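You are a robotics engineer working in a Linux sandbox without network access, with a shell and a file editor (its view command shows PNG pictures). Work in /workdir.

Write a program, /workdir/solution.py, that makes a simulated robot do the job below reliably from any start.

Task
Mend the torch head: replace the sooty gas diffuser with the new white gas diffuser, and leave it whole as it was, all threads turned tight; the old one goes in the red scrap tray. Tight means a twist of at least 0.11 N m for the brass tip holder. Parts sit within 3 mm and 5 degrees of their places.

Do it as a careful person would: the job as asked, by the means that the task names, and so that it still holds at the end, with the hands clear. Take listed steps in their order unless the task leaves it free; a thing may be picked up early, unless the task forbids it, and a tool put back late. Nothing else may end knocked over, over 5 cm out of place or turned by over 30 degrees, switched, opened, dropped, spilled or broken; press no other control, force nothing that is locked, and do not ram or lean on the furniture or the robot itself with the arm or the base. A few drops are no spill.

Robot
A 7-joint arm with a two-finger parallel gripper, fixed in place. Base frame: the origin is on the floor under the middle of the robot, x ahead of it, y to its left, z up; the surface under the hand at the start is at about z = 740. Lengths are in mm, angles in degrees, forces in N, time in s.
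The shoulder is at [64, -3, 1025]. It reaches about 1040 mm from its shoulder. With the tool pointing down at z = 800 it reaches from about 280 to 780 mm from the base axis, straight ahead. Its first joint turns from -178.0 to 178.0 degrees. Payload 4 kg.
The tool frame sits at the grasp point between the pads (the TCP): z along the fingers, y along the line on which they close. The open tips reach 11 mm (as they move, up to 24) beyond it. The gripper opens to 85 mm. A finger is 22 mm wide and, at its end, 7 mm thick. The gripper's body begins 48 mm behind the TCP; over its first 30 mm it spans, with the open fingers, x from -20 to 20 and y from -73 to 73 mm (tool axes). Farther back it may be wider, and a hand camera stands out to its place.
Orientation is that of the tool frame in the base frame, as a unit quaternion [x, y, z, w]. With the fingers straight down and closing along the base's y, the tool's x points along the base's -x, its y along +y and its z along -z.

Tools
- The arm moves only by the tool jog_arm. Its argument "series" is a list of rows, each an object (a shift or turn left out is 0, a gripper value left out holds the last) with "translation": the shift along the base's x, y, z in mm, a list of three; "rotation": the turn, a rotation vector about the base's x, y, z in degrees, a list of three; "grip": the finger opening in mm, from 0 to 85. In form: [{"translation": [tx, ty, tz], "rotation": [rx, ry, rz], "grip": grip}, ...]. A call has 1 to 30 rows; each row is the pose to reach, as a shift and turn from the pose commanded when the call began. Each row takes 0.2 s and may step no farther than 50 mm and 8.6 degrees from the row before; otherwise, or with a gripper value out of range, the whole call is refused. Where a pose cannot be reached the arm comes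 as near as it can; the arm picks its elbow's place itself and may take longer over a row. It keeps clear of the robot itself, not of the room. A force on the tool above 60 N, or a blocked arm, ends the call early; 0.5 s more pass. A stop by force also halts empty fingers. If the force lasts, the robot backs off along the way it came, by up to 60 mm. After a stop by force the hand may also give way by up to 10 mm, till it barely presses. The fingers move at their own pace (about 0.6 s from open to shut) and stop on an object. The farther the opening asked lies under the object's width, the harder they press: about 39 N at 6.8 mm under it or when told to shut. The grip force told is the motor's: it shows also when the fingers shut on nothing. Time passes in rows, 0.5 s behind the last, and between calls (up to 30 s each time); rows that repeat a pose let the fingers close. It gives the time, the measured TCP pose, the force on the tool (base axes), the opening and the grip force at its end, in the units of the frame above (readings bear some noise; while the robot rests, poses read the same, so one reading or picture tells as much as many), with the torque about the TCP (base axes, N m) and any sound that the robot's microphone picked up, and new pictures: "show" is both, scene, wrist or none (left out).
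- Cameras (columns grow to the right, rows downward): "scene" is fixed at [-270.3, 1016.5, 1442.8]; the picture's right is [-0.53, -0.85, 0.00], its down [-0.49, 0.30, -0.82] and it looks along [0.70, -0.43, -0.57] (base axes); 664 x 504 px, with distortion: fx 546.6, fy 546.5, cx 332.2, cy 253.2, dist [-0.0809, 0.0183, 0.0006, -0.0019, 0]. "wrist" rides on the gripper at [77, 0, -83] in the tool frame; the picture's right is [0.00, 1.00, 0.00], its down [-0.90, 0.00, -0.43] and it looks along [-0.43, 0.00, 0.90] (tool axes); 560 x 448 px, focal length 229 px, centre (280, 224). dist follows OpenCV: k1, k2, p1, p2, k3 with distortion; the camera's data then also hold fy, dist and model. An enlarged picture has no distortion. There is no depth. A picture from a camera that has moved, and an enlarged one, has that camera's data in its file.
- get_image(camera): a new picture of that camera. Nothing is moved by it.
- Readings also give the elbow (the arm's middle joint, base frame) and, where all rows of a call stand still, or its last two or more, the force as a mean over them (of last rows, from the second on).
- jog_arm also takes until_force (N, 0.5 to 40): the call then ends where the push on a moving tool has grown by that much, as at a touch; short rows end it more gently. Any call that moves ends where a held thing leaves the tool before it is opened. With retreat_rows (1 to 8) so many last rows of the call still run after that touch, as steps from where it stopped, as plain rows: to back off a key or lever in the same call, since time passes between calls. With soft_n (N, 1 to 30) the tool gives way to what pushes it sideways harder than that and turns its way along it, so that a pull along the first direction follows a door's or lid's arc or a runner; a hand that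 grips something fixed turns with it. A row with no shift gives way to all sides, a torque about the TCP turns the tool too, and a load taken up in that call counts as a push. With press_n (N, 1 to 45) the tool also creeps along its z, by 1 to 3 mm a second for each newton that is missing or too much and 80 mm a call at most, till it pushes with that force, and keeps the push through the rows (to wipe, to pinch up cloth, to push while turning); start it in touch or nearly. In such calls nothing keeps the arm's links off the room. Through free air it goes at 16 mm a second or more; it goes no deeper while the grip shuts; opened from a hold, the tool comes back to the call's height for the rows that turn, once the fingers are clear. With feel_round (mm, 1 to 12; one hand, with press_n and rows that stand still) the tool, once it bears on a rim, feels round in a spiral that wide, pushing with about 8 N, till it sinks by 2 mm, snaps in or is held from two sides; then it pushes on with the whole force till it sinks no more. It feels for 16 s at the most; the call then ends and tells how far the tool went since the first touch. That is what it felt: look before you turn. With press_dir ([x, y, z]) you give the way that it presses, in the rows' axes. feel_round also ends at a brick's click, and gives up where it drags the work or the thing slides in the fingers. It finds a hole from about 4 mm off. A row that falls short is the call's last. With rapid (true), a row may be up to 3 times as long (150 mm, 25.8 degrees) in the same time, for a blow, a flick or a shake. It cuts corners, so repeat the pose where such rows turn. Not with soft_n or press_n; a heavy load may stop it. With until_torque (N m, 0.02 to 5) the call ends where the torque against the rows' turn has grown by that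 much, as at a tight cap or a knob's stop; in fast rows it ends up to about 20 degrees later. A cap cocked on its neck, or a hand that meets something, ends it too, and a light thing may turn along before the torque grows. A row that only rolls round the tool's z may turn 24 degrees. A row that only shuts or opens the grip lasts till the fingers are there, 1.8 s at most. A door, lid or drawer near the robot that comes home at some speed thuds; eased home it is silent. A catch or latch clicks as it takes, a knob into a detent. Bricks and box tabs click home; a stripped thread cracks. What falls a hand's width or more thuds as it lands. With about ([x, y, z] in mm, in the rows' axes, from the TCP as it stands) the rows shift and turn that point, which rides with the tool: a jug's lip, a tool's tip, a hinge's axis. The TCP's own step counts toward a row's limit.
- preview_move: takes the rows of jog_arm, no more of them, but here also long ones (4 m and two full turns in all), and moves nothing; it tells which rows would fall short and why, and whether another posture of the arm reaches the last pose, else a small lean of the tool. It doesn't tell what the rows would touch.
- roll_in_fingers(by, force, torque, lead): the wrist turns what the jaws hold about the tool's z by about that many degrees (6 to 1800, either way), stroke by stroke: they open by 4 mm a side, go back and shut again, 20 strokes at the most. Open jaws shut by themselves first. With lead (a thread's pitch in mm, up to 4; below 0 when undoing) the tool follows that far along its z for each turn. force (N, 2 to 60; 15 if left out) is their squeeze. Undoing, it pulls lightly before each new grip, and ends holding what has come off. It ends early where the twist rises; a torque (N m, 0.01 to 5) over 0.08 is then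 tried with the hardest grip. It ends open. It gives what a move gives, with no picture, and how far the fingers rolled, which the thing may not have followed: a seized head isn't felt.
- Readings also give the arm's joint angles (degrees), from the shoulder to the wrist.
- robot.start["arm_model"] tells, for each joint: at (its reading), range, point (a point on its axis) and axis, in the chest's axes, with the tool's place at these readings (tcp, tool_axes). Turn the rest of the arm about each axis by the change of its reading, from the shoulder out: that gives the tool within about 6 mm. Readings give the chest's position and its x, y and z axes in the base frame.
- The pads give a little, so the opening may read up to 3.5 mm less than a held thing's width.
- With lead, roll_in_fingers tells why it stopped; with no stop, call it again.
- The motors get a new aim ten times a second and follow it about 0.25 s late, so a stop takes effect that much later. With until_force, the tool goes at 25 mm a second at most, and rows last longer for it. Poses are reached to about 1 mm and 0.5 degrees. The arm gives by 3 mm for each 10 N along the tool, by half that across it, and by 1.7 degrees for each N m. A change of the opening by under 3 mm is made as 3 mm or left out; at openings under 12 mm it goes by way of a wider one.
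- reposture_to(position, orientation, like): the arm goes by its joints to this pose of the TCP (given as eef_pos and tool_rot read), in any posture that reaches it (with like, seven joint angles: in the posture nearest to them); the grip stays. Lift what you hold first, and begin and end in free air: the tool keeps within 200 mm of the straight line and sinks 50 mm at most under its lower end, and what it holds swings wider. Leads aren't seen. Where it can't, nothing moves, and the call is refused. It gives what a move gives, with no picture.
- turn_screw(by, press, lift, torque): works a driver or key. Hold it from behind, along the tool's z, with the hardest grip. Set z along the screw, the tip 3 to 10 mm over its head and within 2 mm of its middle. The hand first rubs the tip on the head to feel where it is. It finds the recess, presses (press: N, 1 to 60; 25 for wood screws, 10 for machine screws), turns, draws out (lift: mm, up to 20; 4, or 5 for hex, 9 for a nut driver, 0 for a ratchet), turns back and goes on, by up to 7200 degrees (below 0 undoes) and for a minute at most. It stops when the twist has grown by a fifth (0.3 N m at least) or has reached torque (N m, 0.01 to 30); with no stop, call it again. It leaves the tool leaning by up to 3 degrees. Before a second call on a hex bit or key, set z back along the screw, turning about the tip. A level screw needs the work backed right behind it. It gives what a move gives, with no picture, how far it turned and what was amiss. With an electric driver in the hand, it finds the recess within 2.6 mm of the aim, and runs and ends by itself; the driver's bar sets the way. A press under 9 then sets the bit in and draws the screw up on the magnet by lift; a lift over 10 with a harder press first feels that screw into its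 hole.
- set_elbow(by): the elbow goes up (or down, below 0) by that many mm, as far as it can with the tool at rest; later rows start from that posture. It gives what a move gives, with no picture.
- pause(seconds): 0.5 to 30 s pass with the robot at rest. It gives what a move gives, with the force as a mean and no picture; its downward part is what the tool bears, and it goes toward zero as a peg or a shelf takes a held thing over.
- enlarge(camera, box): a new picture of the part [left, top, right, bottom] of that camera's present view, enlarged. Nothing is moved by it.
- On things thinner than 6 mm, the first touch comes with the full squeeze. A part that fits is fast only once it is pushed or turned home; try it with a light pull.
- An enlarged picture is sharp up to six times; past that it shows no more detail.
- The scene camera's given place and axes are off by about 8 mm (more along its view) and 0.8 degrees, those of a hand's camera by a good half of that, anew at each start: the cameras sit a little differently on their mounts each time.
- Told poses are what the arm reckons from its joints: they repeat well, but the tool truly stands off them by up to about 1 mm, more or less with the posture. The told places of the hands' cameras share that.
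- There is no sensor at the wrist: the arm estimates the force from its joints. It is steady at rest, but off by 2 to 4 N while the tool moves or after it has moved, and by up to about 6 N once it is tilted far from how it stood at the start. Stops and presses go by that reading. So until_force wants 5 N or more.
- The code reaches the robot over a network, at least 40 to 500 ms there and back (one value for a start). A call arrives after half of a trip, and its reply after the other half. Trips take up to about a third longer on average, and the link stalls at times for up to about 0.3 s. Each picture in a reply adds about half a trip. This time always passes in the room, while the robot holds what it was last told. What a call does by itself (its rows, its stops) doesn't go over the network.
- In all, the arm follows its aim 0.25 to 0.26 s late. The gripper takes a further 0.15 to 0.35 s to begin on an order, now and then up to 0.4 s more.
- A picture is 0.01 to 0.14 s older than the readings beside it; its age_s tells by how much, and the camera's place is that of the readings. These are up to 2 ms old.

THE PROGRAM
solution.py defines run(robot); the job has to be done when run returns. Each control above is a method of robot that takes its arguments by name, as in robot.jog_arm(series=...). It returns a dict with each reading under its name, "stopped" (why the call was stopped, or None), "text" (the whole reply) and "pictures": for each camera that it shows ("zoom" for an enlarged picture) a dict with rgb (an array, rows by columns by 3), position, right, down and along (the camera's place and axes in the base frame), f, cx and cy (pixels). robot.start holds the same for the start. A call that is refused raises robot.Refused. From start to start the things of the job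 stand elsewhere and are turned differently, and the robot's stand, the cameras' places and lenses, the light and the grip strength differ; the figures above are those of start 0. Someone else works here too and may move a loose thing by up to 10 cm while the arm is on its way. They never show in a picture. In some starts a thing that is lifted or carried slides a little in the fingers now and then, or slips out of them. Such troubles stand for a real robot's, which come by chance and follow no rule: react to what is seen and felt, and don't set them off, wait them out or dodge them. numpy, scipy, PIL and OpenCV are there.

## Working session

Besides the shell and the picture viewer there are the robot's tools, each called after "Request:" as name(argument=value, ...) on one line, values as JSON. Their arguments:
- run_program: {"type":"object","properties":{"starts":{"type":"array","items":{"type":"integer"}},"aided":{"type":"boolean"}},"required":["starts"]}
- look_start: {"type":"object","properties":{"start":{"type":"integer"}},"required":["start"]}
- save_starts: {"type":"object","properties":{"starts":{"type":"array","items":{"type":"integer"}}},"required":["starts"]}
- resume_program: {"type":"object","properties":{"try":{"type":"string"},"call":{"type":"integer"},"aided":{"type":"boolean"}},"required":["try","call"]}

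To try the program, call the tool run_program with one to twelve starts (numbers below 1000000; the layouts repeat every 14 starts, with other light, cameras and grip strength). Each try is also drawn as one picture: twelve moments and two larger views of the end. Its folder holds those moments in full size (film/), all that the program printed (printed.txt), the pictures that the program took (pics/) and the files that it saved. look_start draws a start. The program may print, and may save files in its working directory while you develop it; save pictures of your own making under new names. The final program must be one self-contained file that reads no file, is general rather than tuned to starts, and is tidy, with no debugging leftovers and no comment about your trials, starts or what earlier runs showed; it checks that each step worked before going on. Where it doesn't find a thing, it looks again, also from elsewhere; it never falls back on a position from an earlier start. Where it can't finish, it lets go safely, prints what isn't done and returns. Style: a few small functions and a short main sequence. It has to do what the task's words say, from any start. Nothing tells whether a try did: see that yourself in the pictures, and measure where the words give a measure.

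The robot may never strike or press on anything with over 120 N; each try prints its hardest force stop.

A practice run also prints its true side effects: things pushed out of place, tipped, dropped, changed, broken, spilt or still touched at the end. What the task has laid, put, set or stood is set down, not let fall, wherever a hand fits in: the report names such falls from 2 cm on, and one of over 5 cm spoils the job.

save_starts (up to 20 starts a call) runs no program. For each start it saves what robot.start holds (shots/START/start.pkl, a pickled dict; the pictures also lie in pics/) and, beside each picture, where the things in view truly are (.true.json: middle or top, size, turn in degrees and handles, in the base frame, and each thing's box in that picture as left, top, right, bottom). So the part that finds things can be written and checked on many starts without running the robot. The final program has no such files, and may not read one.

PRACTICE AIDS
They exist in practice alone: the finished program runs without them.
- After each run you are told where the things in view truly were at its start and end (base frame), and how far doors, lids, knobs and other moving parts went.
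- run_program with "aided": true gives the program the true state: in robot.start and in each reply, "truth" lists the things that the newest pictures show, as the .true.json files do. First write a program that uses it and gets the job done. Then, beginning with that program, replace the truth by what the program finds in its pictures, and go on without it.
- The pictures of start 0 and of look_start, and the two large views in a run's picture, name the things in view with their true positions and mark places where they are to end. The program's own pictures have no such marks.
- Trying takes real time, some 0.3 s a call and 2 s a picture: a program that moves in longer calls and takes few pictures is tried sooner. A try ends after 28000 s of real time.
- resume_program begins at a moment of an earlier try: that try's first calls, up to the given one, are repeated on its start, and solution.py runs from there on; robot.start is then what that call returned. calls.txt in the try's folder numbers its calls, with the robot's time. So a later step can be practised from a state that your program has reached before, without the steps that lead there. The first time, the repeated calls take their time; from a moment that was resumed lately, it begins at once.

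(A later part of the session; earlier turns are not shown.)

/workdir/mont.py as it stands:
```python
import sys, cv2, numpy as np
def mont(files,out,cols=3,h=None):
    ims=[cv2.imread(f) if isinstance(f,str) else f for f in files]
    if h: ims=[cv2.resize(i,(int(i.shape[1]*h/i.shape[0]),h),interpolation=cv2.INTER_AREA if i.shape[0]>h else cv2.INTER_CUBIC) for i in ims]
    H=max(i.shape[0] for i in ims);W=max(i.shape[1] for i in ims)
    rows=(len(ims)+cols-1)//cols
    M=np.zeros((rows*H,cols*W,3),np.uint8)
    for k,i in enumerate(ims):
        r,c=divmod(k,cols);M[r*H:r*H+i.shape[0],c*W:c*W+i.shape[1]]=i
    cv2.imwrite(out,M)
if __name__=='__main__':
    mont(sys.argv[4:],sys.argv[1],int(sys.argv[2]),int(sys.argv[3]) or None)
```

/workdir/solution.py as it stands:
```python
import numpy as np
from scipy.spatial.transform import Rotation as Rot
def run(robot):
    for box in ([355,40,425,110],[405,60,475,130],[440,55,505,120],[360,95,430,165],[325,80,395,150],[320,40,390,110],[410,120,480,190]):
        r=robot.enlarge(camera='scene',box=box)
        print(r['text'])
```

```bash
cd /workdir; python3 mont.py v/a.png 3 0 runs/002_start13/pics/00[1-6]_zoom.png; python3 mont.py v/c.png 4 340 shots/{0,1,2,3,4,5,6,7,8,9,10,11,12,13}/pics/000_wrist.png; python3 - <<'EOF'
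import pickle
for i in range(14):
    s=pickle.load(open(f'shots/{i}/start.pkl','rb'))
    print(i,s['eef_pos'],s['tool_rot'],s['joint angles'],s['chest position'],s['elbow'], {k:v for k,v in s['pictures']['wrist'].items() if k!='rgb'})
print(s.keys(), s['pictures']['scene'].keys())
EOF
```

```text
0 [251.9, 280.2, 1121.5] [0.001, 1.0, 0.0, 0.0] [52.7, 3.6, -2.8, 88.9, 0.1, 87.5, 124.4] [-0.0, 0.1, 1024.9] [79.8, 17.0, 1444.9] {'position': array([ 175.3,  280.7, 1205.4]), 'right': array([0.0028, 1.    , 0.0011]), 'down': array([ 0.9029, -0.003 ,  0.43  ]), 'along': array([ 4.300e-01, -2.000e-04, -9.029e-01]), 'f': 228.8, 'cx': 280.0, 'cy': 224.0, 'age_s': 0.026}
1 [486.3, 75.8, 1065.8] [0.0, 1.0, 0.0, 0.0] [-31.4, 32.3, -71.4, 81.1, 30.4, 87.9, 141.9] [-0.1, -0.1, 1024.8] [242.1, -122.8, 1384.1] {'position': array([ 408.4,   75.9, 1149.5]), 'right': array([-8.e-04,  1.e+00, -1.e-04]), 'down': array([9.035e-01, 7.000e-04, 4.287e-01]), 'along': array([ 4.287e-01,  2.000e-04, -9.035e-01]), 'f': 228.8, 'cx': 280.0, 'cy': 224.0, 'age_s': 0.114}
2 [459.3, -27.2, 1086.1] [0.001, 1.0, 0.0, 0.001] [-52.8, 34.7, -86.7, 83.8, 34.7, 93.1, 149.0] [0.1, 0.1, 1024.8] [191.8, -192.7, 1374.1] {'position': array([ 382.4,  -27.6, 1169.5]), 'right': array([0.0042, 1.    , 0.0016]), 'down': array([ 0.9016, -0.0046,  0.4327]), 'along': array([ 4.327e-01, -4.000e-04, -9.016e-01]), 'f': 228.8, 'cx': 280.0, 'cy': 224.0, 'age_s': 0.024}
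3 [452.8, -79.3, 1114.8] [0.0, 1.0, 0.0, 0.0] [14.1, 12.6, 33.6, 81.2, -6.9, 88.3, -161.0] [-0.0, 0.1, 1024.7] [154.0, 16.9, 1434.9] {'position': array([ 375.7,  -79.9, 1198.2]), 'right': array([-6.e-04,  1.e+00,  7.e-04]), 'down': array([9.034e-01, 2.000e-04, 4.288e-01]), 'along': array([ 4.288e-01,  9.000e-04, -9.034e-01]), 'f': 228.8, 'cx': 280.0, 'cy': 224.0, 'age_s': 0.045}
4 [457.2, -49.2, 1109.8] [0.0, 1.0, 0.0, -0.001] [46.9, 32.4, 94.8, 83.0, -32.7, 98.5, -136.7] [0.0, -0.2, 1024.8] [227.1, 160.1, 1376.0] {'position': array([ 379.8,  -49.1, 1193.3]), 'right': array([ 1.7e-03,  1.0e+00, -1.0e-04]), 'down': array([ 0.9031, -0.0015,  0.4294]), 'along': array([ 4.294e-01, -8.000e-04, -9.031e-01]), 'f': 228.8, 'cx': 280.0, 'cy': 224.0, 'age_s': 0.026}
5 [258.5, 380.3, 1082.1] [0.001, 1.0, -0.001, 0.0] [60.4, 16.2, -2.5, 80.6, 0.7, 83.2, 117.0] [-0.0, 0.0, 1024.8] [123.0, 99.1, 1429.1] {'position': array([ 181.4,  380. , 1165.7]), 'right': array([1.2e-03, 1.0e+00, 1.0e-04]), 'down': array([ 0.903 , -0.0012,  0.4297]), 'along': array([ 4.297e-01, -5.000e-04, -9.030e-01]), 'f': 228.8, 'cx': 280.0, 'cy': 224.0, 'age_s': 0.122}
6 [499.1, 124.1, 1102.0] [0.0, 1.0, 0.001, 0.001] [-16.0, 28.3, -55.3, 70.7, 22.9, 92.0, 145.0] [0.2, -0.0, 1024.8] [245.1, -61.1, 1398.0] {'position': array([ 421.9,  124.4, 1185.8]), 'right': array([1.3e-03, 1.0e+00, 4.0e-04]), 'down': array([ 0.9029, -0.0014,  0.4298]), 'along': array([ 4.298e-01, -1.000e-04, -9.029e-01]), 'f': 228.8, 'cx': 280.0, 'cy': 224.0, 'age_s': 0.046}
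7 [455.3, 64.4, 1079.3] [0.0, 1.0, 0.0, 0.0] [-33.0, 22.0, -61.4, 84.9, 19.3, 84.5, 151.5] [0.0, 0.1, 1024.8] [183.0, -90.0, 1417.0] {'position': array([ 378.5,   65. , 1162.7]), 'right': array([-7.e-04,  1.e+00,  3.e-04]), 'down': array([9.032e-01, 5.000e-04, 4.292e-01]), 'along': array([ 4.292e-01,  5.000e-04, -9.032e-01]), 'f': 228.8, 'cx': 280.0, 'cy': 224.0, 'age_s': 0.049}
8 [457.5, -43.6, 1106.1] [0.002, 1.0, 0.002, 0.001] [-54.7, 35.6, -89.6, 80.5, 35.7, 97.3, 150.4] [0.1, 0.2, 1024.8] [188.9, -201.9, 1370.8] {'position': array([ 381.2,  -43.9, 1189.6]), 'right': array([0.0035, 1.    , 0.004 ]), 'down': array([ 0.9022, -0.0049,  0.4315]), 'along': array([ 0.4315,  0.0021, -0.9022]), 'f': 228.8, 'cx': 280.0, 'cy': 224.0, 'age_s': 0.026}
9 [358.7, 287.8, 1160.4] [0.0, 1.0, 0.0, 0.0] [43.2, 14.1, -0.8, 69.1, 0.2, 96.7, 136.0] [-0.1, -0.1, 1024.9] [137.8, 66.0, 1432.9] {'position': array([ 281.9,  287.3, 1244. ]), 'right': array([3.0e-04, 1.0e+00, 1.1e-03]), 'down': array([ 9.024e-01, -8.000e-04,  4.309e-01]), 'along': array([ 4.309e-01,  9.000e-04, -9.024e-01]), 'f': 228.8, 'cx': 280.0, 'cy': 224.0, 'age_s': 0.05}
10 [464.9, -281.7, 1072.6] [0.001, 1.0, -0.001, 0.001] [-18.7, 26.1, 27.7, 69.9, -11.9, 86.6, -135.5] [-0.0, -0.0, 1024.8] [236.1, -66.0, 1401.2] {'position': array([ 388.2, -281.5, 1156. ]), 'right': array([ 3.e-04,  1.e+00, -1.e-03]), 'down': array([9.022e-01, 2.000e-04, 4.313e-01]), 'along': array([ 0.4313, -0.0011, -0.9022]), 'f': 228.8, 'cx': 280.0, 'cy': 224.0, 'age_s': 0.117}
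11 [425.0, 22.0, 1068.6] [0.0, 1.0, 0.0, 0.0] [123.4, -37.5, 79.4, 95.4, 36.8, 92.1, 135.0] [-0.0, -0.2, 1024.8] [206.9, -203.8, 1362.2] {'position': array([ 348.5,   22.5, 1152.1]), 'right': array([-1.e-04,  1.e+00, -2.e-04]), 'down': array([9.029e-01, 2.000e-04, 4.299e-01]), 'along': array([ 4.299e-01, -1.000e-04, -9.029e-01]), 'f': 228.8, 'cx': 280.0, 'cy': 224.0, 'age_s': 0.027}
12 [434.4, 150.6, 1123.4] [0.0, 1.0, 0.0, 0.0] [-9.7, 16.9, -44.3, 77.2, 11.7, 90.5, 146.8] [0.0, 0.1, 1024.6] [175.0, -27.0, 1429.1] {'position': array([ 358.2,  150.5, 1206.9]), 'right': array([-2.0e-04,  1.0e+00,  1.2e-03]), 'down': array([ 9.031e-01, -4.000e-04,  4.296e-01]), 'along': array([ 0.4296,  0.0012, -0.9031]), 'f': 228.8, 'cx': 280.0, 'cy': 224.0, 'age_s': 0.043}
13 [36.1, 374.4, 1102.7] [0.0, 1.0, 0.0, 0.0] [91.9, 8.5, -1.9, 86.7, 0.3, 84.7, 86.2] [-0.1, -0.0, 1024.9] [62.8, 62.2, 1440.9] {'position': array([ -40.8,  374.9, 1185.8]), 'right': array([5.e-04, 1.e+00, 6.e-04]), 'down': array([ 9.026e-01, -7.000e-04,  4.305e-01]), 'along': array([ 4.305e-01,  3.000e-04, -9.026e-01]), 'f': 228.8, 'cx': 280.0, 'cy': 224.0, 'age_s': 0.104}
dict_keys(['stopped', 'text', 'clock', 'eef_pos', 'tool_rot', 'contact_force', 'wrist_torque', 'gripper_width', 'gripper_force', 'joint angles', 'elbow', 'chest position', 'chest axes', 'pictures', 'arm_model']) dict_keys(['position', 'right', 'down', 'along', 'f', 'cx', 'cy', 'fy', 'dist', 'model', 'age_s', 'rgb'])[ WARN:0@0.008] global loadsave.cpp:275 findDecoder imread_('runs/002_start13/pics/00[1-6]_zoom.png'): can't open/read file: check file path/integrity
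Traceback (most recent call last):
  File "/workdir/mont.py", line 12, in <module>
    mont(sys.argv[4:],sys.argv[1],int(sys.argv[2]),int(sys.argv[3]) or None)
    ~~~~^^^^^^^^^^^^^^^^^^^^^^^^^^^^^^^^^^^^^^^^^^^^^^^^^^^^^^^^^^^^^^^^^^^^
  File "/workdir/mont.py", line 5, in mont
    H=max(i.shape[0] for i in ims);W=max(i.shape[1] for i in ims)
  File "/workdir/mont.py", line 5, in <genexpr>
    H=max(i.shape[0] for i in ims);W=max(i.shape[1] for i in ims)
          ^^^^^^^
AttributeError: 'NoneType' object has no attribute 'shape'
```

View /workdir/v/a.png

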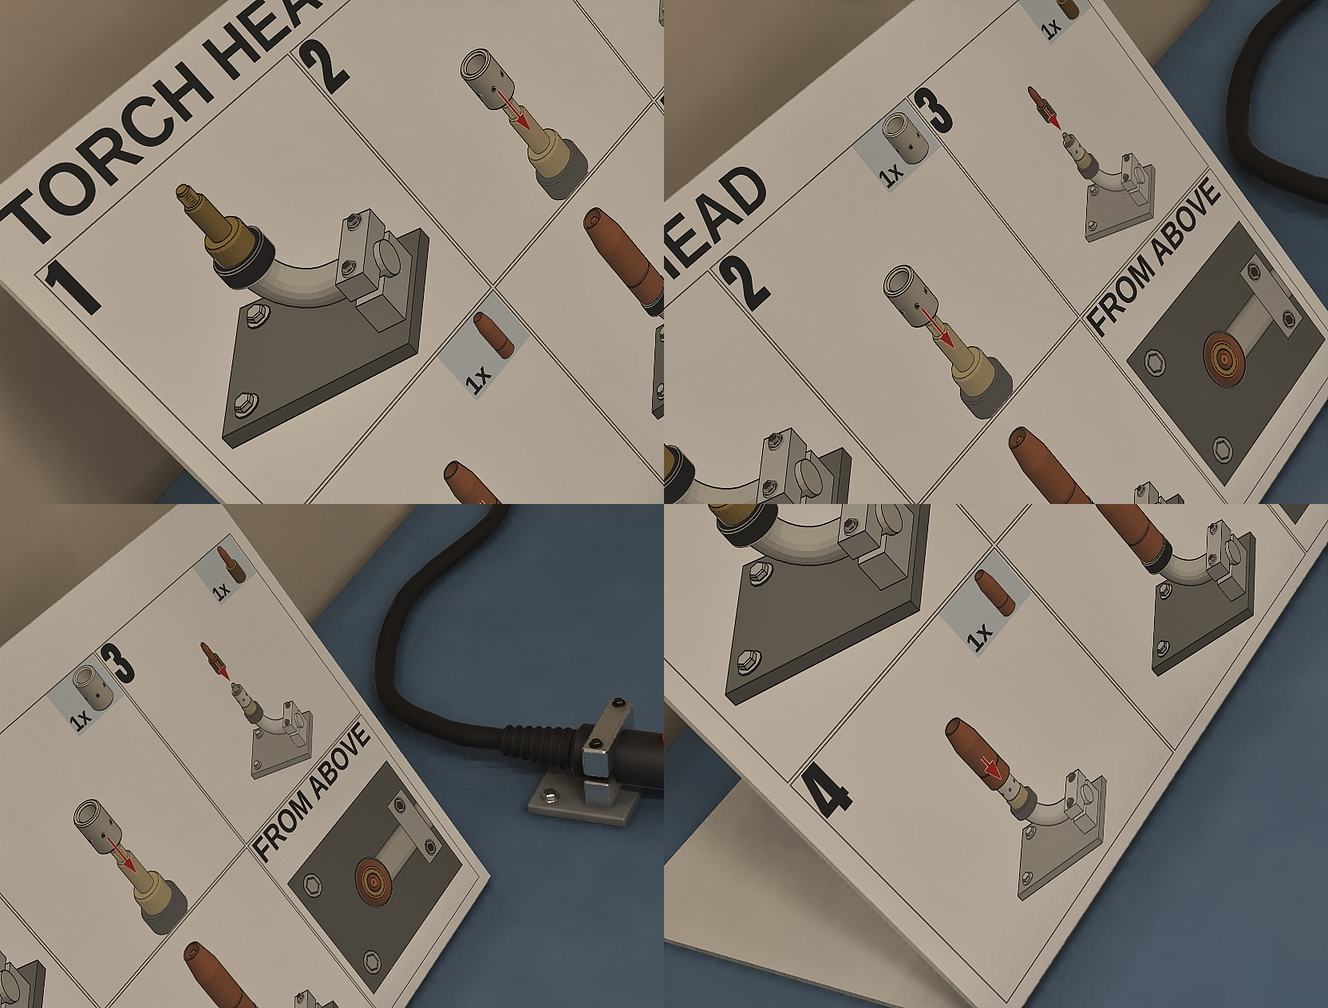

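View /workdir/v/c.png

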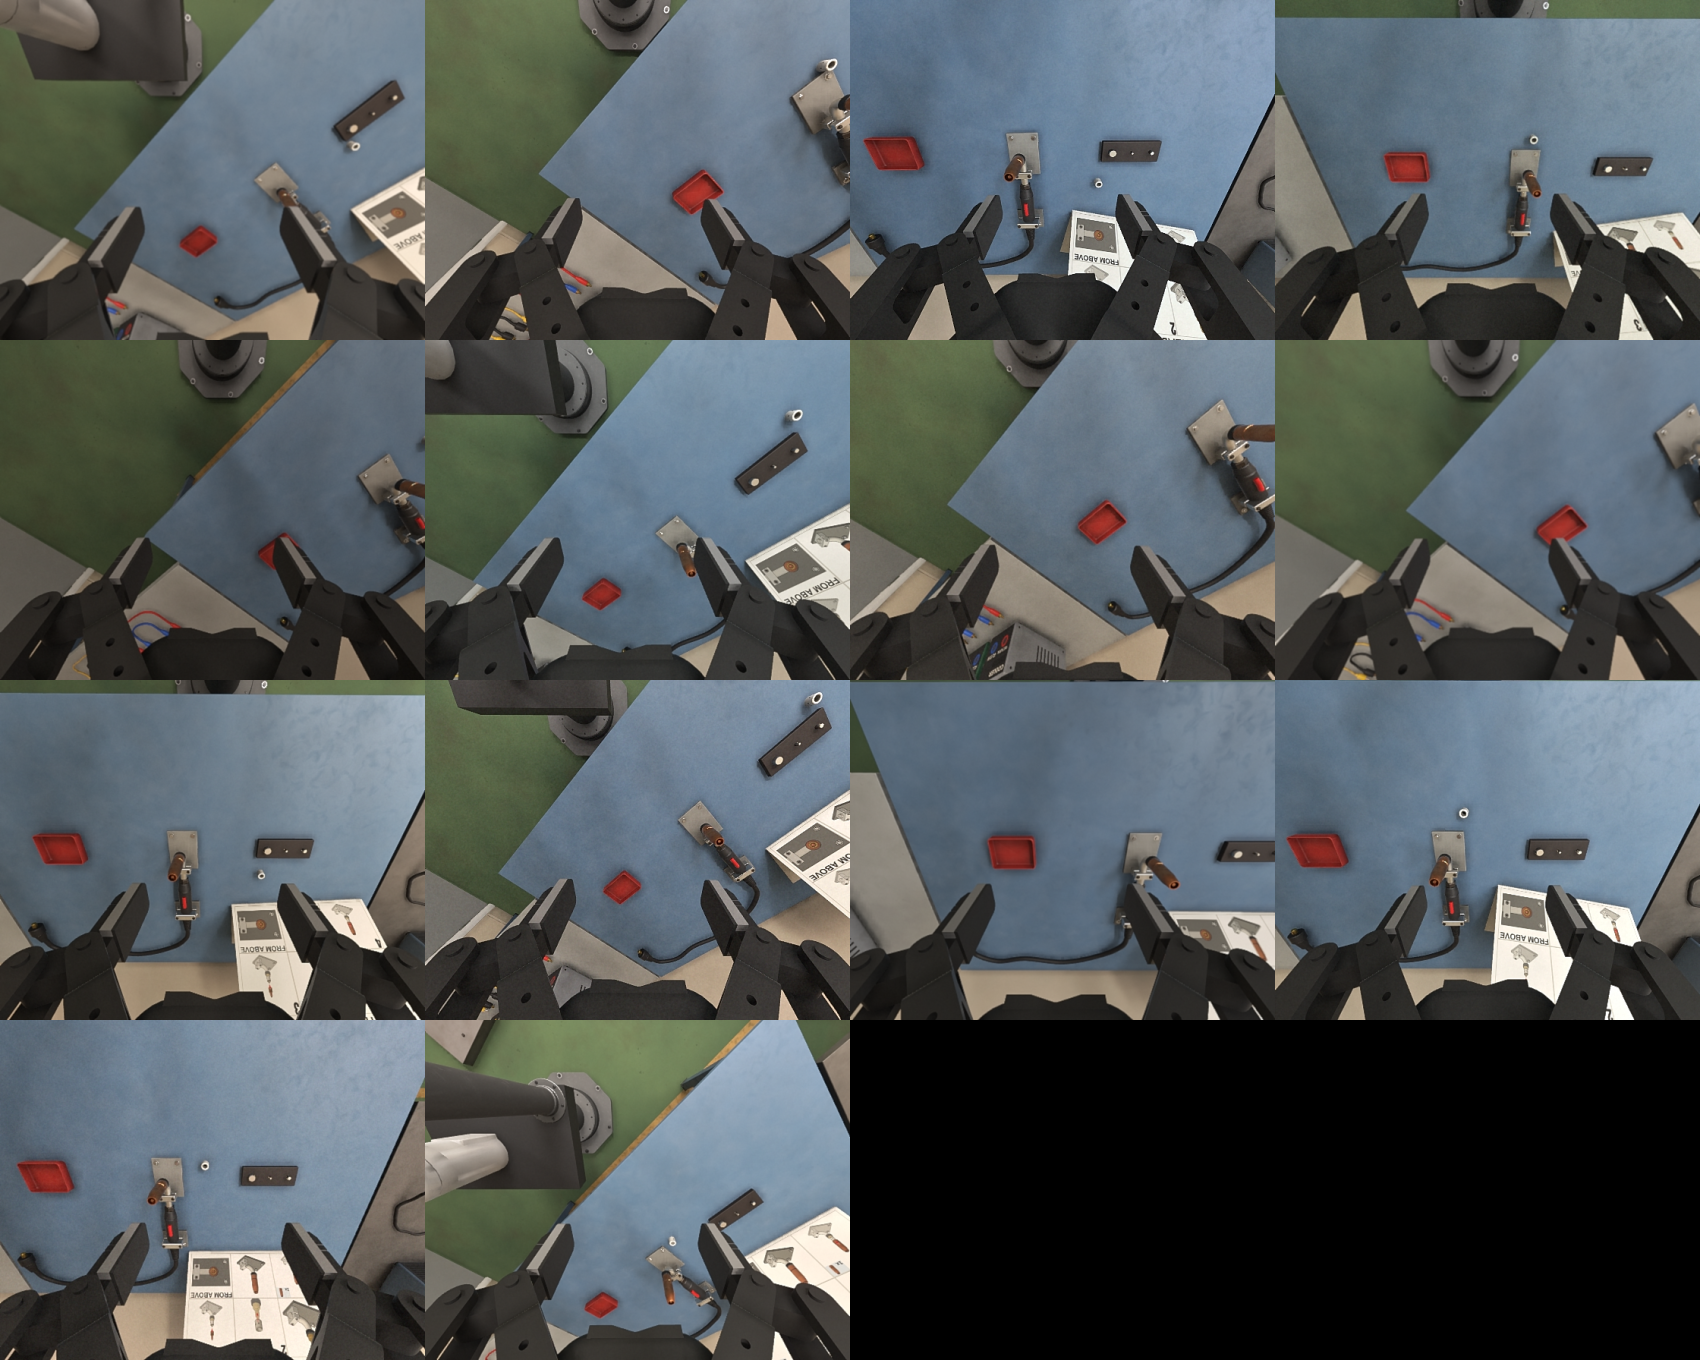

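```bash
cd /workdir; ls runs; python3 mont.py v/a.png 3 0 runs/003_start13/pics/00[1-6]_zoom.png
```

```text
001_start0
003_start13
```

View /workdir/v/a.png

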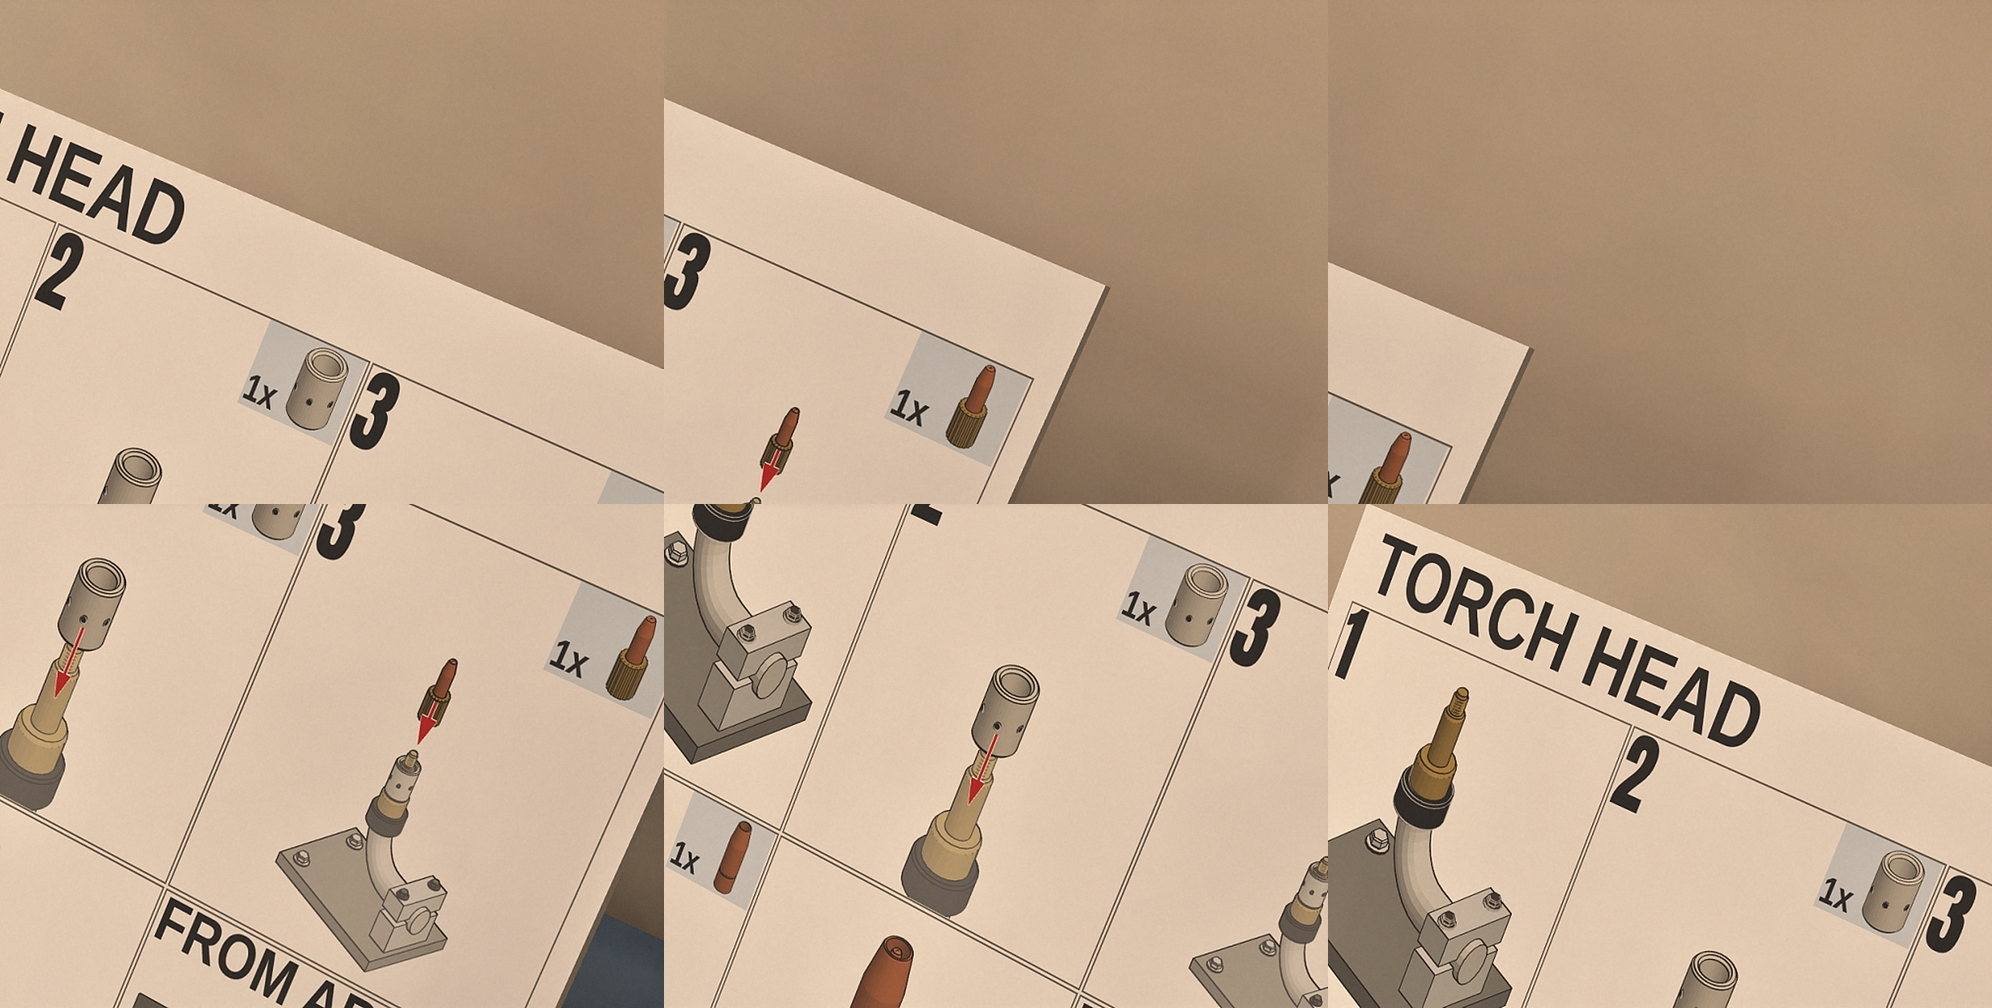

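```bash
cd /workdir; cat > lib0.py <<'EOF'
import numpy as np, cv2, pickle
from scipy.spatial.transform import Rotation as Rot
DOWN=Rot.from_quat([0,1,0,0])
def down(yaw): return Rot.from_euler('z',yaw,degrees=True)*DOWN
def brief(tag,r):
    print(tag,'t',r['clock'],'p',r['eef_pos'],'q',r['tool_rot'],'F',r['contact_force'],'T',r['wrist_torque'],'w',r['gripper_width'],r['gripper_force'],'stop',r['stopped'])
    ex=[l for l in r['text'].split('\n') if not l.split(':')[0] in ('clock','eef_pos','tool_rot','contact_force','wrist_torque','gripper_width','gripper_force','elbow','chest position','chest axes')]
    print('    ',ex)
class Arm:
    def __init__(s,robot):
        s.robot=robot; s.r=robot.start; s.sync()
    def sync(s):
        s.p=np.array(s.r['eef_pos'],float); s.R=Rot.from_quat(s.r['tool_rot'])
    def jog(s,rows,tag='',**k):
        s.r=s.robot.jog_arm(series=rows,**k); brief(tag,s.r); return s.r
    def go(s,p=None,R=None,grip=None,step=40,hold=1,tag='go',**k):
        p=s.p if p is None else np.array(p,float); R=s.R if R is None else R
        d=p-s.p; w=(R*s.R.inv()).as_rotvec(degrees=True)
        n=max(1,int(np.ceil(max(np.linalg.norm(d)/step,np.linalg.norm(w)/8))))
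        rows=[dict(translation=list(d*min(i,n)/n),rotation=list(w*min(i,n)/n)) for i in range(1,n+1+hold)]
        if grip is not None:
            for r in rows: r['grip']=grip
        r=s.jog(rows,tag,**k); s.p=p; s.R=R
        if r['stopped']: s.sync()
        return r
    def grip(s,g,**k):
        return s.jog([dict(grip=g)],'grip',**k)
def project(c,P):
    d=np.asarray(P,float)-c['position']; z=d@c['along']
    return np.stack([c['cx']+c['f']*(d@c['right'])/z, c['cy']+c['f']*(d@c['down'])/z],-1)
def zoom(robot,cam,c,P,half):
    u,v=project(c,P); H,W=c['rgb'].shape[:2]
    return robot.enlarge(camera=cam,box=[int(max(0,u-half*W/H)),int(max(0,v-half)),int(min(W,u+half*W/H)),int(min(H,v+half))])
EOF
cat > body.py <<'EOF'
def run(robot):
    a=Arm(robot); T={t['name']:t for t in robot.start['truth']}
    N=np.array(T['copper gas nozzle']['centre']); yaw=T['copper gas nozzle']['yaw']
    sc=robot.start['pictures']['scene']
    a.go([N[0],N[1],1000],down(yaw),show='wrist')
    r=a.go([N[0],N[1],920],show='wrist')
    zoom(robot,'wrist',r['pictures']['wrist'],[N[0],N[1],870],50)
    r=a.go([N[0],N[1],862],grip=50,show='wrist',step=20)
    a.grip(0,show='wrist')
    zoom(robot,'scene',sc,N,45)
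    for i in range(6):
        a.go(a.p+[0,0,4],step=2,hold=2)
    zoom(robot,'scene',sc,N,45)
    r=a.go(a.p+[0,0,90],step=10,show='wrist')
    zoom(robot,'scene',sc,N,45)
    print(r['truth'])
    zoom(robot,'wrist',r['pictures']['wrist'],[N[0],N[1],850],40)
EOF
cat lib0.py body.py > solution.py
```

```text
(no output)
```

Request:
run_program(starts=[2], aided=true)

```text
start 2: the program ran to its end; ended at 24 s after 16 calls; force stops 0; side effects: svc nozzle is still touched; picture: runs/004_start2/film.png
truly, at the start (base frame, mm): white gas diffuser middle [628.0, 78.0, 751.0], turned 138.0 degrees; copper gas nozzle middle [535.0, -125.0, 850.0], turned 0.0 degrees; red scrap tray top [535.0, -455.0, 743.0], turned -90.0 degrees; peg block middle [535.0, 155.0, 753.0], turned 90.0 degrees
truly, at the end (base frame, mm): white gas diffuser middle [628.0, 78.0, 751.0], turned 138.0 degrees; brass tip holder middle [535.0, -125.0, 866.0], turned 0.0 degrees; copper gas nozzle middle [535.0, -125.0, 964.0], turned 0.0 degrees; sooty gas diffuser middle [535.0, -125.0, 833.0], turned 0.0 degrees; red scrap tray top [535.0, -455.0, 743.0], turned -90.0 degrees; peg block middle [535.0, 155.0, 753.0], turned 90.0 degrees; red scrap tray middle [535.0, -455.0, 752.0], turned -90.0 degrees
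-70.8, 90.7, 54.8, 73.7, 151.1]', "joints allow a turn about the tool's z of: [360.0, -30.0]", 'heard: pop']
go t 13.6 p [535.1, -125.1, 874.0] q [0.001, 1.0, 0.0, 0.001] F [0.8, 0.0, -1.4] T [-0.06, 0.1, -0.03] w 27.5 40.1 stop None
     ['mean force: [0.66, 0.16, -1.34]', 'joint angles: [-51.0, 56.0, -71.0, 90.7, 54.6, 73.8, 151.2]', "joints allow a turn about the tool's z of: [360.0, -30.0]"]
go t 15.3 p [535.0, -125.1, 877.7] q [0.001, 1.0, 0.0, 0.001] F [0.2, -0.4, -1.6] T [0.12, 0.03, 0.02] w 27.5 39.6 stop None
     ['mean force: [0.07, -0.44, -1.56]', 'joint angles: [-51.0, 55.7, -71.2, 90.4, 54.3, 74.2, 151.4]', "joints allow a turn about the tool's z of: [360.0, -30.0]"]
go t 17.0 p [535.0, -124.8, 881.9] q [0.001, 1.0, 0.0, 0.001] F [-0.3, 0.3, -1.8] T [-0.03, -0.04, -0.09] w 27.5 40.2 stop None
     ['mean force: [-0.35, 0.16, -1.88]', 'joint angles: [-51.1, 55.3, -71.4, 90.1, 53.9, 74.6, 151.7]', "joints allow a turn about the tool's z of: [360.0, -30.0]"]
go t 18.7 p [534.8, -125.0, 886.2] q [0.001, 1.0, 0.0, 0.001] F [0.0, -0.1, -1.9] T [0.05, -0.03, -0.02] w 27.5 40.1 stop None
     ['mean force: [0.04, -0.16, -1.77]', 'joint angles: [-51.1, 55.0, -71.7, 89.9, 53.6, 75.0, 151.9]', "joints allow a turn about the tool's z of: [360.0, -30.0]"]
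go t 22.2 p [534.7, -125.1, 976.4] q [0.001, 1.0, 0.0, 0.001] F [-0.1, -0.2, -2.4] T [0.07, 0.0, 0.07] w 27.5 39.8 stop None
     ['joint angles: [-51.6, 49.2, -76.7, 81.4, 47.7, 85.6, 156.7]', "joints allow a turn about the tool's z of: [360.0, -30.0]"]
[{'name': 'white gas diffuser', 'centre': [628.0, 78.0, 751.0], 'size': [20.0, 20.0, 22.0], 'yaw': 138.0, 'tilt': 0, 'foot_top_z': [740.0, 762.0]}, {'name': 'brass tip holder', 'centre': [535.0, -125.0, 866.0], 'size': [18.0, 18.0, 44.0], 'yaw': 0.0, 'tilt': 0, 'foot_top_z': [844.0, 888.0]}, {'name': 'copper gas nozzle', 'centre': [535.0, -125.0, 964.0], 'size': [28.0, 28.0, 80.0], 'yaw': 0.0, 'tilt': 0, 'foot_top_z': [924.0, 1004.0]}, {'name': 'sooty gas diffuser', 'centre': [535.0, -125.0, 833.0], 'size': [20.0, 20.0, 22.0], 'yaw': 0.0, 'tilt': 0, 'foot_top_z': [822.0, 844.0]}, {'name': 'red scrap tray', 'top': [535.0, -455.0, 743.0], 'size': [100.0, 76.0], 'yaw': -90.0}, {'name': 'peg block', 'centre': [535.0, 155.0, 753.0], 'size': [150.0, 56.0, 26.0], 'yaw': 90.0, 'tilt': 0, 'foot_top_z': [740.0, 766.0]}, {'name': 'red scrap tray', 'centre': [535.0, -455.0, 752.0], 'size': [110.0, 85.0, 25.0], 'yaw': -90.0, 'tilt': 0, 'foot_top_z': [740.0, 765.0]}]
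```

```bash
cd /workdir; head -c 3500 runs/004_start2/printed.txt; ls runs/004_start2/pics/*.png; python3 mont.py v/a.png 4 400 runs/004_start2/pics/0{0[1-9],1?}_*.png
```

```text
go t 1.7 p [534.9, -125.2, 999.5] q [0.001, 1.0, 0.001, 0.001] F [0.8, 0.6, 0.6] T [0.02, 0.07, 0.05] w 85.3 0.2 stop None
     ['joint angles: [-51.3, 47.8, -77.3, 78.4, 46.2, 88.5, 158.2]', "joints allow a turn about the tool's z of: [360.0, -30.0]"]
go t 3.4 p [535.1, -125.1, 920.2] q [0.001, 1.0, 0.0, 0.001] F [0.0, -0.2, 0.4] T [0.15, -0.02, 0.05] w 85.3 0.0 stop None
     ['joint angles: [-51.6, 53.0, -74.3, 86.9, 51.5, 79.3, 153.5]', "joints allow a turn about the tool's z of: [360.0, -30.0]"]
go t 5.8 p [534.7, -124.9, 861.9] q [0.001, 1.0, 0.001, 0.001] F [-0.5, 0.1, 0.8] T [0.09, -0.13, 0.05] w 50.5 0.0 stop None
     ['joint angles: [-50.8, 56.9, -70.3, 91.4, 55.7, 72.7, 150.5]', "joints allow a turn about the tool's z of: [360.0, -30.0]"]
grip t 7.7 p [534.8, -125.1, 862.4] q [0.001, 1.0, 0.0, 0.001] F [-0.4, 0.0, 0.8] T [0.09, -0.17, 0.06] w 27.5 39.6 stop None
     ['mean force: [-0.49, 0.06, 0.72]', 'joint angles: [-50.8, 56.9, -70.3, 91.4, 55.7, 72.7, 150.5]', "joints allow a turn about the tool's z of: [360.0, -30.0]"]
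go t 10.2 p [534.8, -125.1, 862.8] q [0.001, 1.0, 0.001, 0.001] F [0.4, 0.3, -9.2] T [0.08, -0.18, 0.06] w 27.5 39.7 stop None
     ['mean force: [0.99, 0.14, -9.06]', 'joint angles: [-50.9, 56.8, -70.4, 91.4, 55.6, 72.7, 150.6]', "joints allow a turn about the tool's z of: [360.0, -30.0]"]
go t 11.8 p [535.2, -125.2, 871.7] q [0.001, 1.0, 0.0, 0.0] F [-1.6, 0.5, 0.9] T [-0.05, 0.08, 0.04] w 27.5 39.8 stop None
     ['mean force: [-2.22, 0.56, -0.36]', 'joint angles: [-50.9, 56.2, -70.8, 90.7, 54.8, 73.7, 151.1]', "joints allow a turn about the tool's z of: [360.0, -30.0]", 'heard: pop']
go t 13.6 p [535.1, -125.1, 874.0] q [0.001, 1.0, 0.0, 0.001] F [0.8, 0.0, -1.4] T [-0.06, 0.1, -0.03] w 27.5 40.1 stop None
     ['mean force: [0.66, 0.16, -1.34]', 'joint angles: [-51.0, 56.0, -71.0, 90.7, 54.6, 73.8, 151.2]', "joints allow a turn about the tool's z of: [360.0, -30.0]"]
go t 15.3 p [535.0, -125.1, 877.7] q [0.001, 1.0, 0.0, 0.001] F [0.2, -0.4, -1.6] T [0.12, 0.03, 0.02] w 27.5 39.6 stop None
     ['mean force: [0.07, -0.44, -1.56]', 'joint angles: [-51.0, 55.7, -71.2, 90.4, 54.3, 74.2, 151.4]', "joints allow a turn about the tool's z of: [360.0, -30.0]"]
go t 17.0 p [535.0, -124.8, 881.9] q [0.001, 1.0, 0.0, 0.001] F [-0.3, 0.3, -1.8] T [-0.03, -0.04, -0.09] w 27.5 40.2 stop None
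     ['mean force: [-0.35, 0.16, -1.88]', 'joint angles: [-51.1, 55.3, -71.4, 90.1, 53.9, 74.6, 151.7]', "joints allow a turn about the tool's z of: [360.0, -30.0]"]
go t 18.7 p [534.8, -125.0, 886.2] q [0.001, 1.0, 0.0, 0.001] F [0.0, -0.1, -1.9] T [0.05, -0.03, -0.02] w 27.5 40.1 stop None
     ['mean force: [0.04, -0.16, -1.77]', 'joint angles: [-51.1, 55.0, -71.7, 89.9, 53.6, 75.0, 151.9]', "joints allow a turn about the tool's z of: [360.0, -30.0]"]
go t 22.2 p [534.7, -125.1, 976.4] q [0.001, 1.0, 0.0, 0.001] F [-0.1, -0.2, -2.4] T [0.07, 0.0, 0.07] w 27.5 39.8 stop None
     ['joint angles: [-51.6, 49.2, -76.7, 81.4, 47.7, 85.6, 156.7]', "joints allow a turn about the tool's z of: [360.0, -30.0]"]
[{'name': 'white gas diffuser', 'centre': [628.0, 78.0, 751.0], 'size': [20.0, 20.0, 22.0], 'yaw': 138.0, 'tilt': 0, 'foot_top_z': [740.0, 762.0]}, {'name': 'brass tip holder', 'centre': [535.0, -125.0, 866.0], 'size': [18.0, 18.0, 44.0], 'yaw': 0.0, 'tilt': 0, 'foot_top_z': [844.0, 888.0]}, {'name': 'copper gas nozzle', 'centre': [535.0, -125.0, 964.0], 'size': [28.0, 28.0, 80.0], 'yaw': 0.0, 'tilt': 0, 'foot_top_z': [924.0, runs/004_start2/pics/000_scene.png
runs/004_start2/pics/000_wrist.png
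runs/004_start2/pics/001_wrist.png
runs/004_start2/pics/002_wrist.png
runs/004_start2/pics/003_zoom.png
runs/004_start2/pics/004_wrist.png
runs/004_start2/pics/006_wrist.png
runs/004_start2/pics/007_zoom.png
runs/004_start2/pics/016_zoom.png
runs/004_start2/pics/017_wrist.png
runs/004_start2/pics/019_zoom.png
runs/004_start2/pics/020_zoom.png
```

View /workdir/v/a.png

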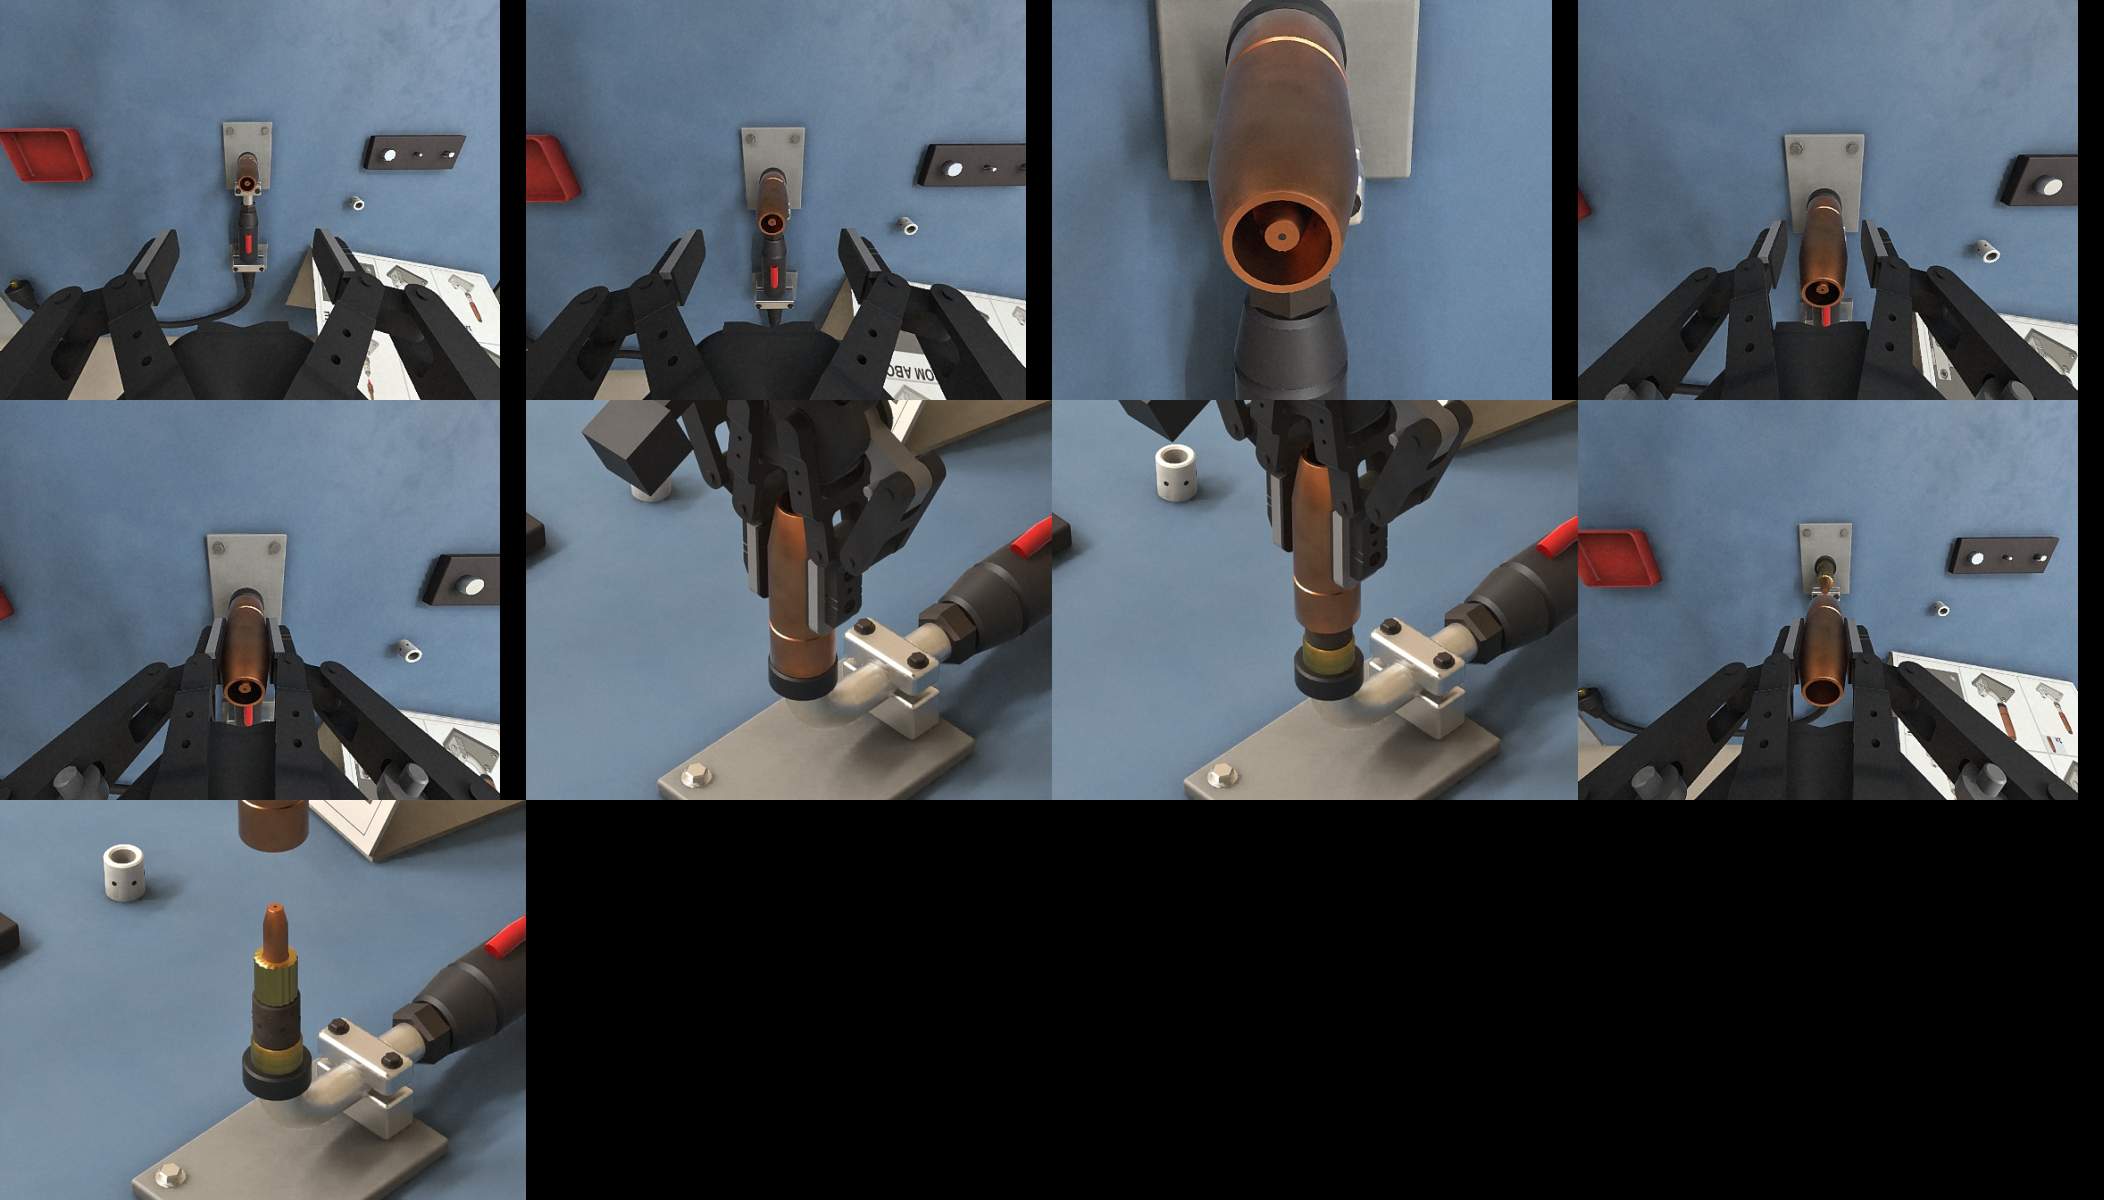

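```bash
cd /workdir; cat > body.py <<'EOF'
def tr(r,*names):
    for t in r.get('truth',[]):
        if any(n in t['name'] for n in names): print('      ',t['name'],t.get('centre'),t.get('tilt'),t['yaw'])
def run(robot):
    a=Arm(robot); N=np.array([535.,-125,850]); 
    sc=robot.get_image(camera='scene')['pictures']['scene']
    a.go([470,-260,940],down(-90))
    a.go([470,-260,800])
    r=a.go([470,-260,785],step=3,until_force=6,hold=0)
    r=a.grip(45,show='both'); tr(r,'nozzle')
    a.go([470,-260,940])
    a.go([535,-125,940],down(-180),grip=35)
    r=a.go([535,-125,871],step=20,show='wrist')
    r=a.grip(10)
    zoom(robot,'scene',sc,N,35)
    for k in range(5):
        r=robot.roll_in_fingers(by=-360,lead=-1.0,force=20,torque=0.4); brief('roll',r)
        r=robot.get_image(camera='wrist'); tr(r,'holder')
        if a.r['gripper_force']>5 and r.get('gripper_force',0)>5: break
    zoom(robot,'scene',sc,N,35)
EOF
cat lib0.py body.py > solution.py
```

```text
(no output)
```

Request:
resume_program(try="004_start2", call=14, aided=true)

```text
start 2: the program ran to its end; ended at 202 s after 21 calls; force stops 0; side effects: svc tip is still touched; picture: runs/005_start2/film.png
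truly, at the start (base frame, mm): white gas diffuser middle [628.0, 78.0, 751.0], turned 138.0 degrees; copper gas nozzle middle [535.0, -125.0, 850.0], turned 0.0 degrees; red scrap tray top [535.0, -455.0, 743.0], turned -90.0 degrees; peg block middle [535.0, 155.0, 753.0], turned 90.0 degrees
truly, at the end (base frame, mm): white gas diffuser middle [628.0, 78.0, 751.0], turned 138.0 degrees; brass tip holder middle [535.0, -126.0, 876.0], turned -173.0 degrees; copper gas nozzle middle [470.0, -260.0, 780.0], turned -90.0 degrees; sooty gas diffuser middle [535.0, -125.0, 833.0], turned 0.0 degrees; red scrap tray top [535.0, -455.0, 743.0], turned -90.0 degrees; peg block middle [535.0, 155.0, 753.0], turned 90.0 degrees; red scrap tray middle [535.0, -455.0, 752.0], turned -90.0 degrees
.3, -124.3, 939.9] q [1.0, 0.0, -0.001, 0.002] F [0.1, -0.4, -0.2] T [0.25, -0.01, -0.04] w 34.8 0.1 stop None
     ['joint angles: [-33.8, 33.8, -31.4, 85.5, 18.7, 65.9, -0.9]', "joints allow a turn about the tool's z of: [240.0, -210.0]"]
go t 39.4 p [535.7, -124.9, 871.0] q [1.0, 0.001, -0.001, 0.001] F [0.1, -0.4, -0.3] T [0.12, -0.06, 0.18] w 34.8 0.1 stop None
     ['joint angles: [-33.3, 38.9, -30.2, 91.3, 22.6, 56.1, -4.1]', "joints allow a turn about the tool's z of: [240.0, -210.0]"]
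grip t 41.2 p [535.8, -125.2, 871.4] q [1.0, 0.0, 0.0, 0.003] F [0.1, -1.4, -0.3] T [0.14, -0.08, 0.17] w 17.6 28.9 stop None
     ['mean force: [0.19, -0.78, -0.34]', 'joint angles: [-33.2, 38.8, -30.2, 91.3, 22.7, 56.0, -4.2]', "joints allow a turn about the tool's z of: [240.0, -210.0]"]
roll t 69.3 p [534.5, -125.1, 872.7] q [-0.001, 1.0, -0.002, 0.001] F [-0.1, -0.2, -1.0] T [0.06, -0.04, 0.16] w 27.3 0.0 stop None
     ['mean force: [-0.14, -0.13, -0.97]', 'joint angles: [-49.0, 51.9, -64.0, 91.0, 49.4, 69.2, 155.0]', 'fingers rolled: -360.0', 'strokes: 3']
       brass tip holder [535.0, -125.0, 867.0] 0 -1.0
roll t 106.6 p [534.9, -124.9, 874.1] q [0.003, 1.0, -0.001, 0.001] F [0.4, -0.1, -0.4] T [0.09, -0.04, 0.1] w 26.5 0.1 stop None
     ['mean force: [0.44, -0.11, -0.43]', 'joint angles: [-46.6, 48.0, -57.0, 90.9, 43.5, 65.4, 159.0]', 'fingers rolled: -360.0', 'strokes: 3']
       brass tip holder [535.0, -125.0, 868.0] 0 -2.0
roll t 143.4 p [535.0, -125.0, 876.4] q [0.003, 1.0, 0.002, 0.002] F [0.4, 0.5, -0.3] T [-0.03, -0.05, 0.03] w 26.5 0.1 stop None
     ['mean force: [0.44, 0.54, -0.23]', 'joint angles: [-45.2, 46.0, -53.1, 90.8, 39.7, 63.5, 161.9]', 'fingers rolled: -360.0', 'strokes: 3']
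       brass tip holder [535.0, -125.0, 870.0] 0 -2.0
roll t 180.8 p [534.9, -125.2, 878.1] q [0.002, 1.0, 0.003, -0.001] F [0.0, -0.8, -0.9] T [0.19, 0.05, 0.19] w 26.5 0.1 stop None
     ['mean force: [0.07, -0.81, -0.85]', 'joint angles: [-44.1, 44.9, -50.7, 90.4, 37.5, 63.1, 163.8]', 'fingers rolled: -360.0', 'strokes: 3']
       brass tip holder [535.0, -125.0, 871.0] 0 -3.0
roll t 200.6 p [535.1, -125.8, 883.1] q [-0.085, 0.996, 0.003, 0.0] F [0.9, 0.6, -2.0] T [0.05, 0.1, 0.12] w 17.6 39.9 stop it has come off its thread and is still held
     ['joint angles: [-47.7, 48.6, -59.6, 89.8, 44.0, 67.8, 169.0]', 'fingers rolled: -190.0', 'strokes: 2', 'stopped: it has come off its thread and is still held']
       brass tip holder [535.0, -126.0, 876.0] 1 -173.0
```

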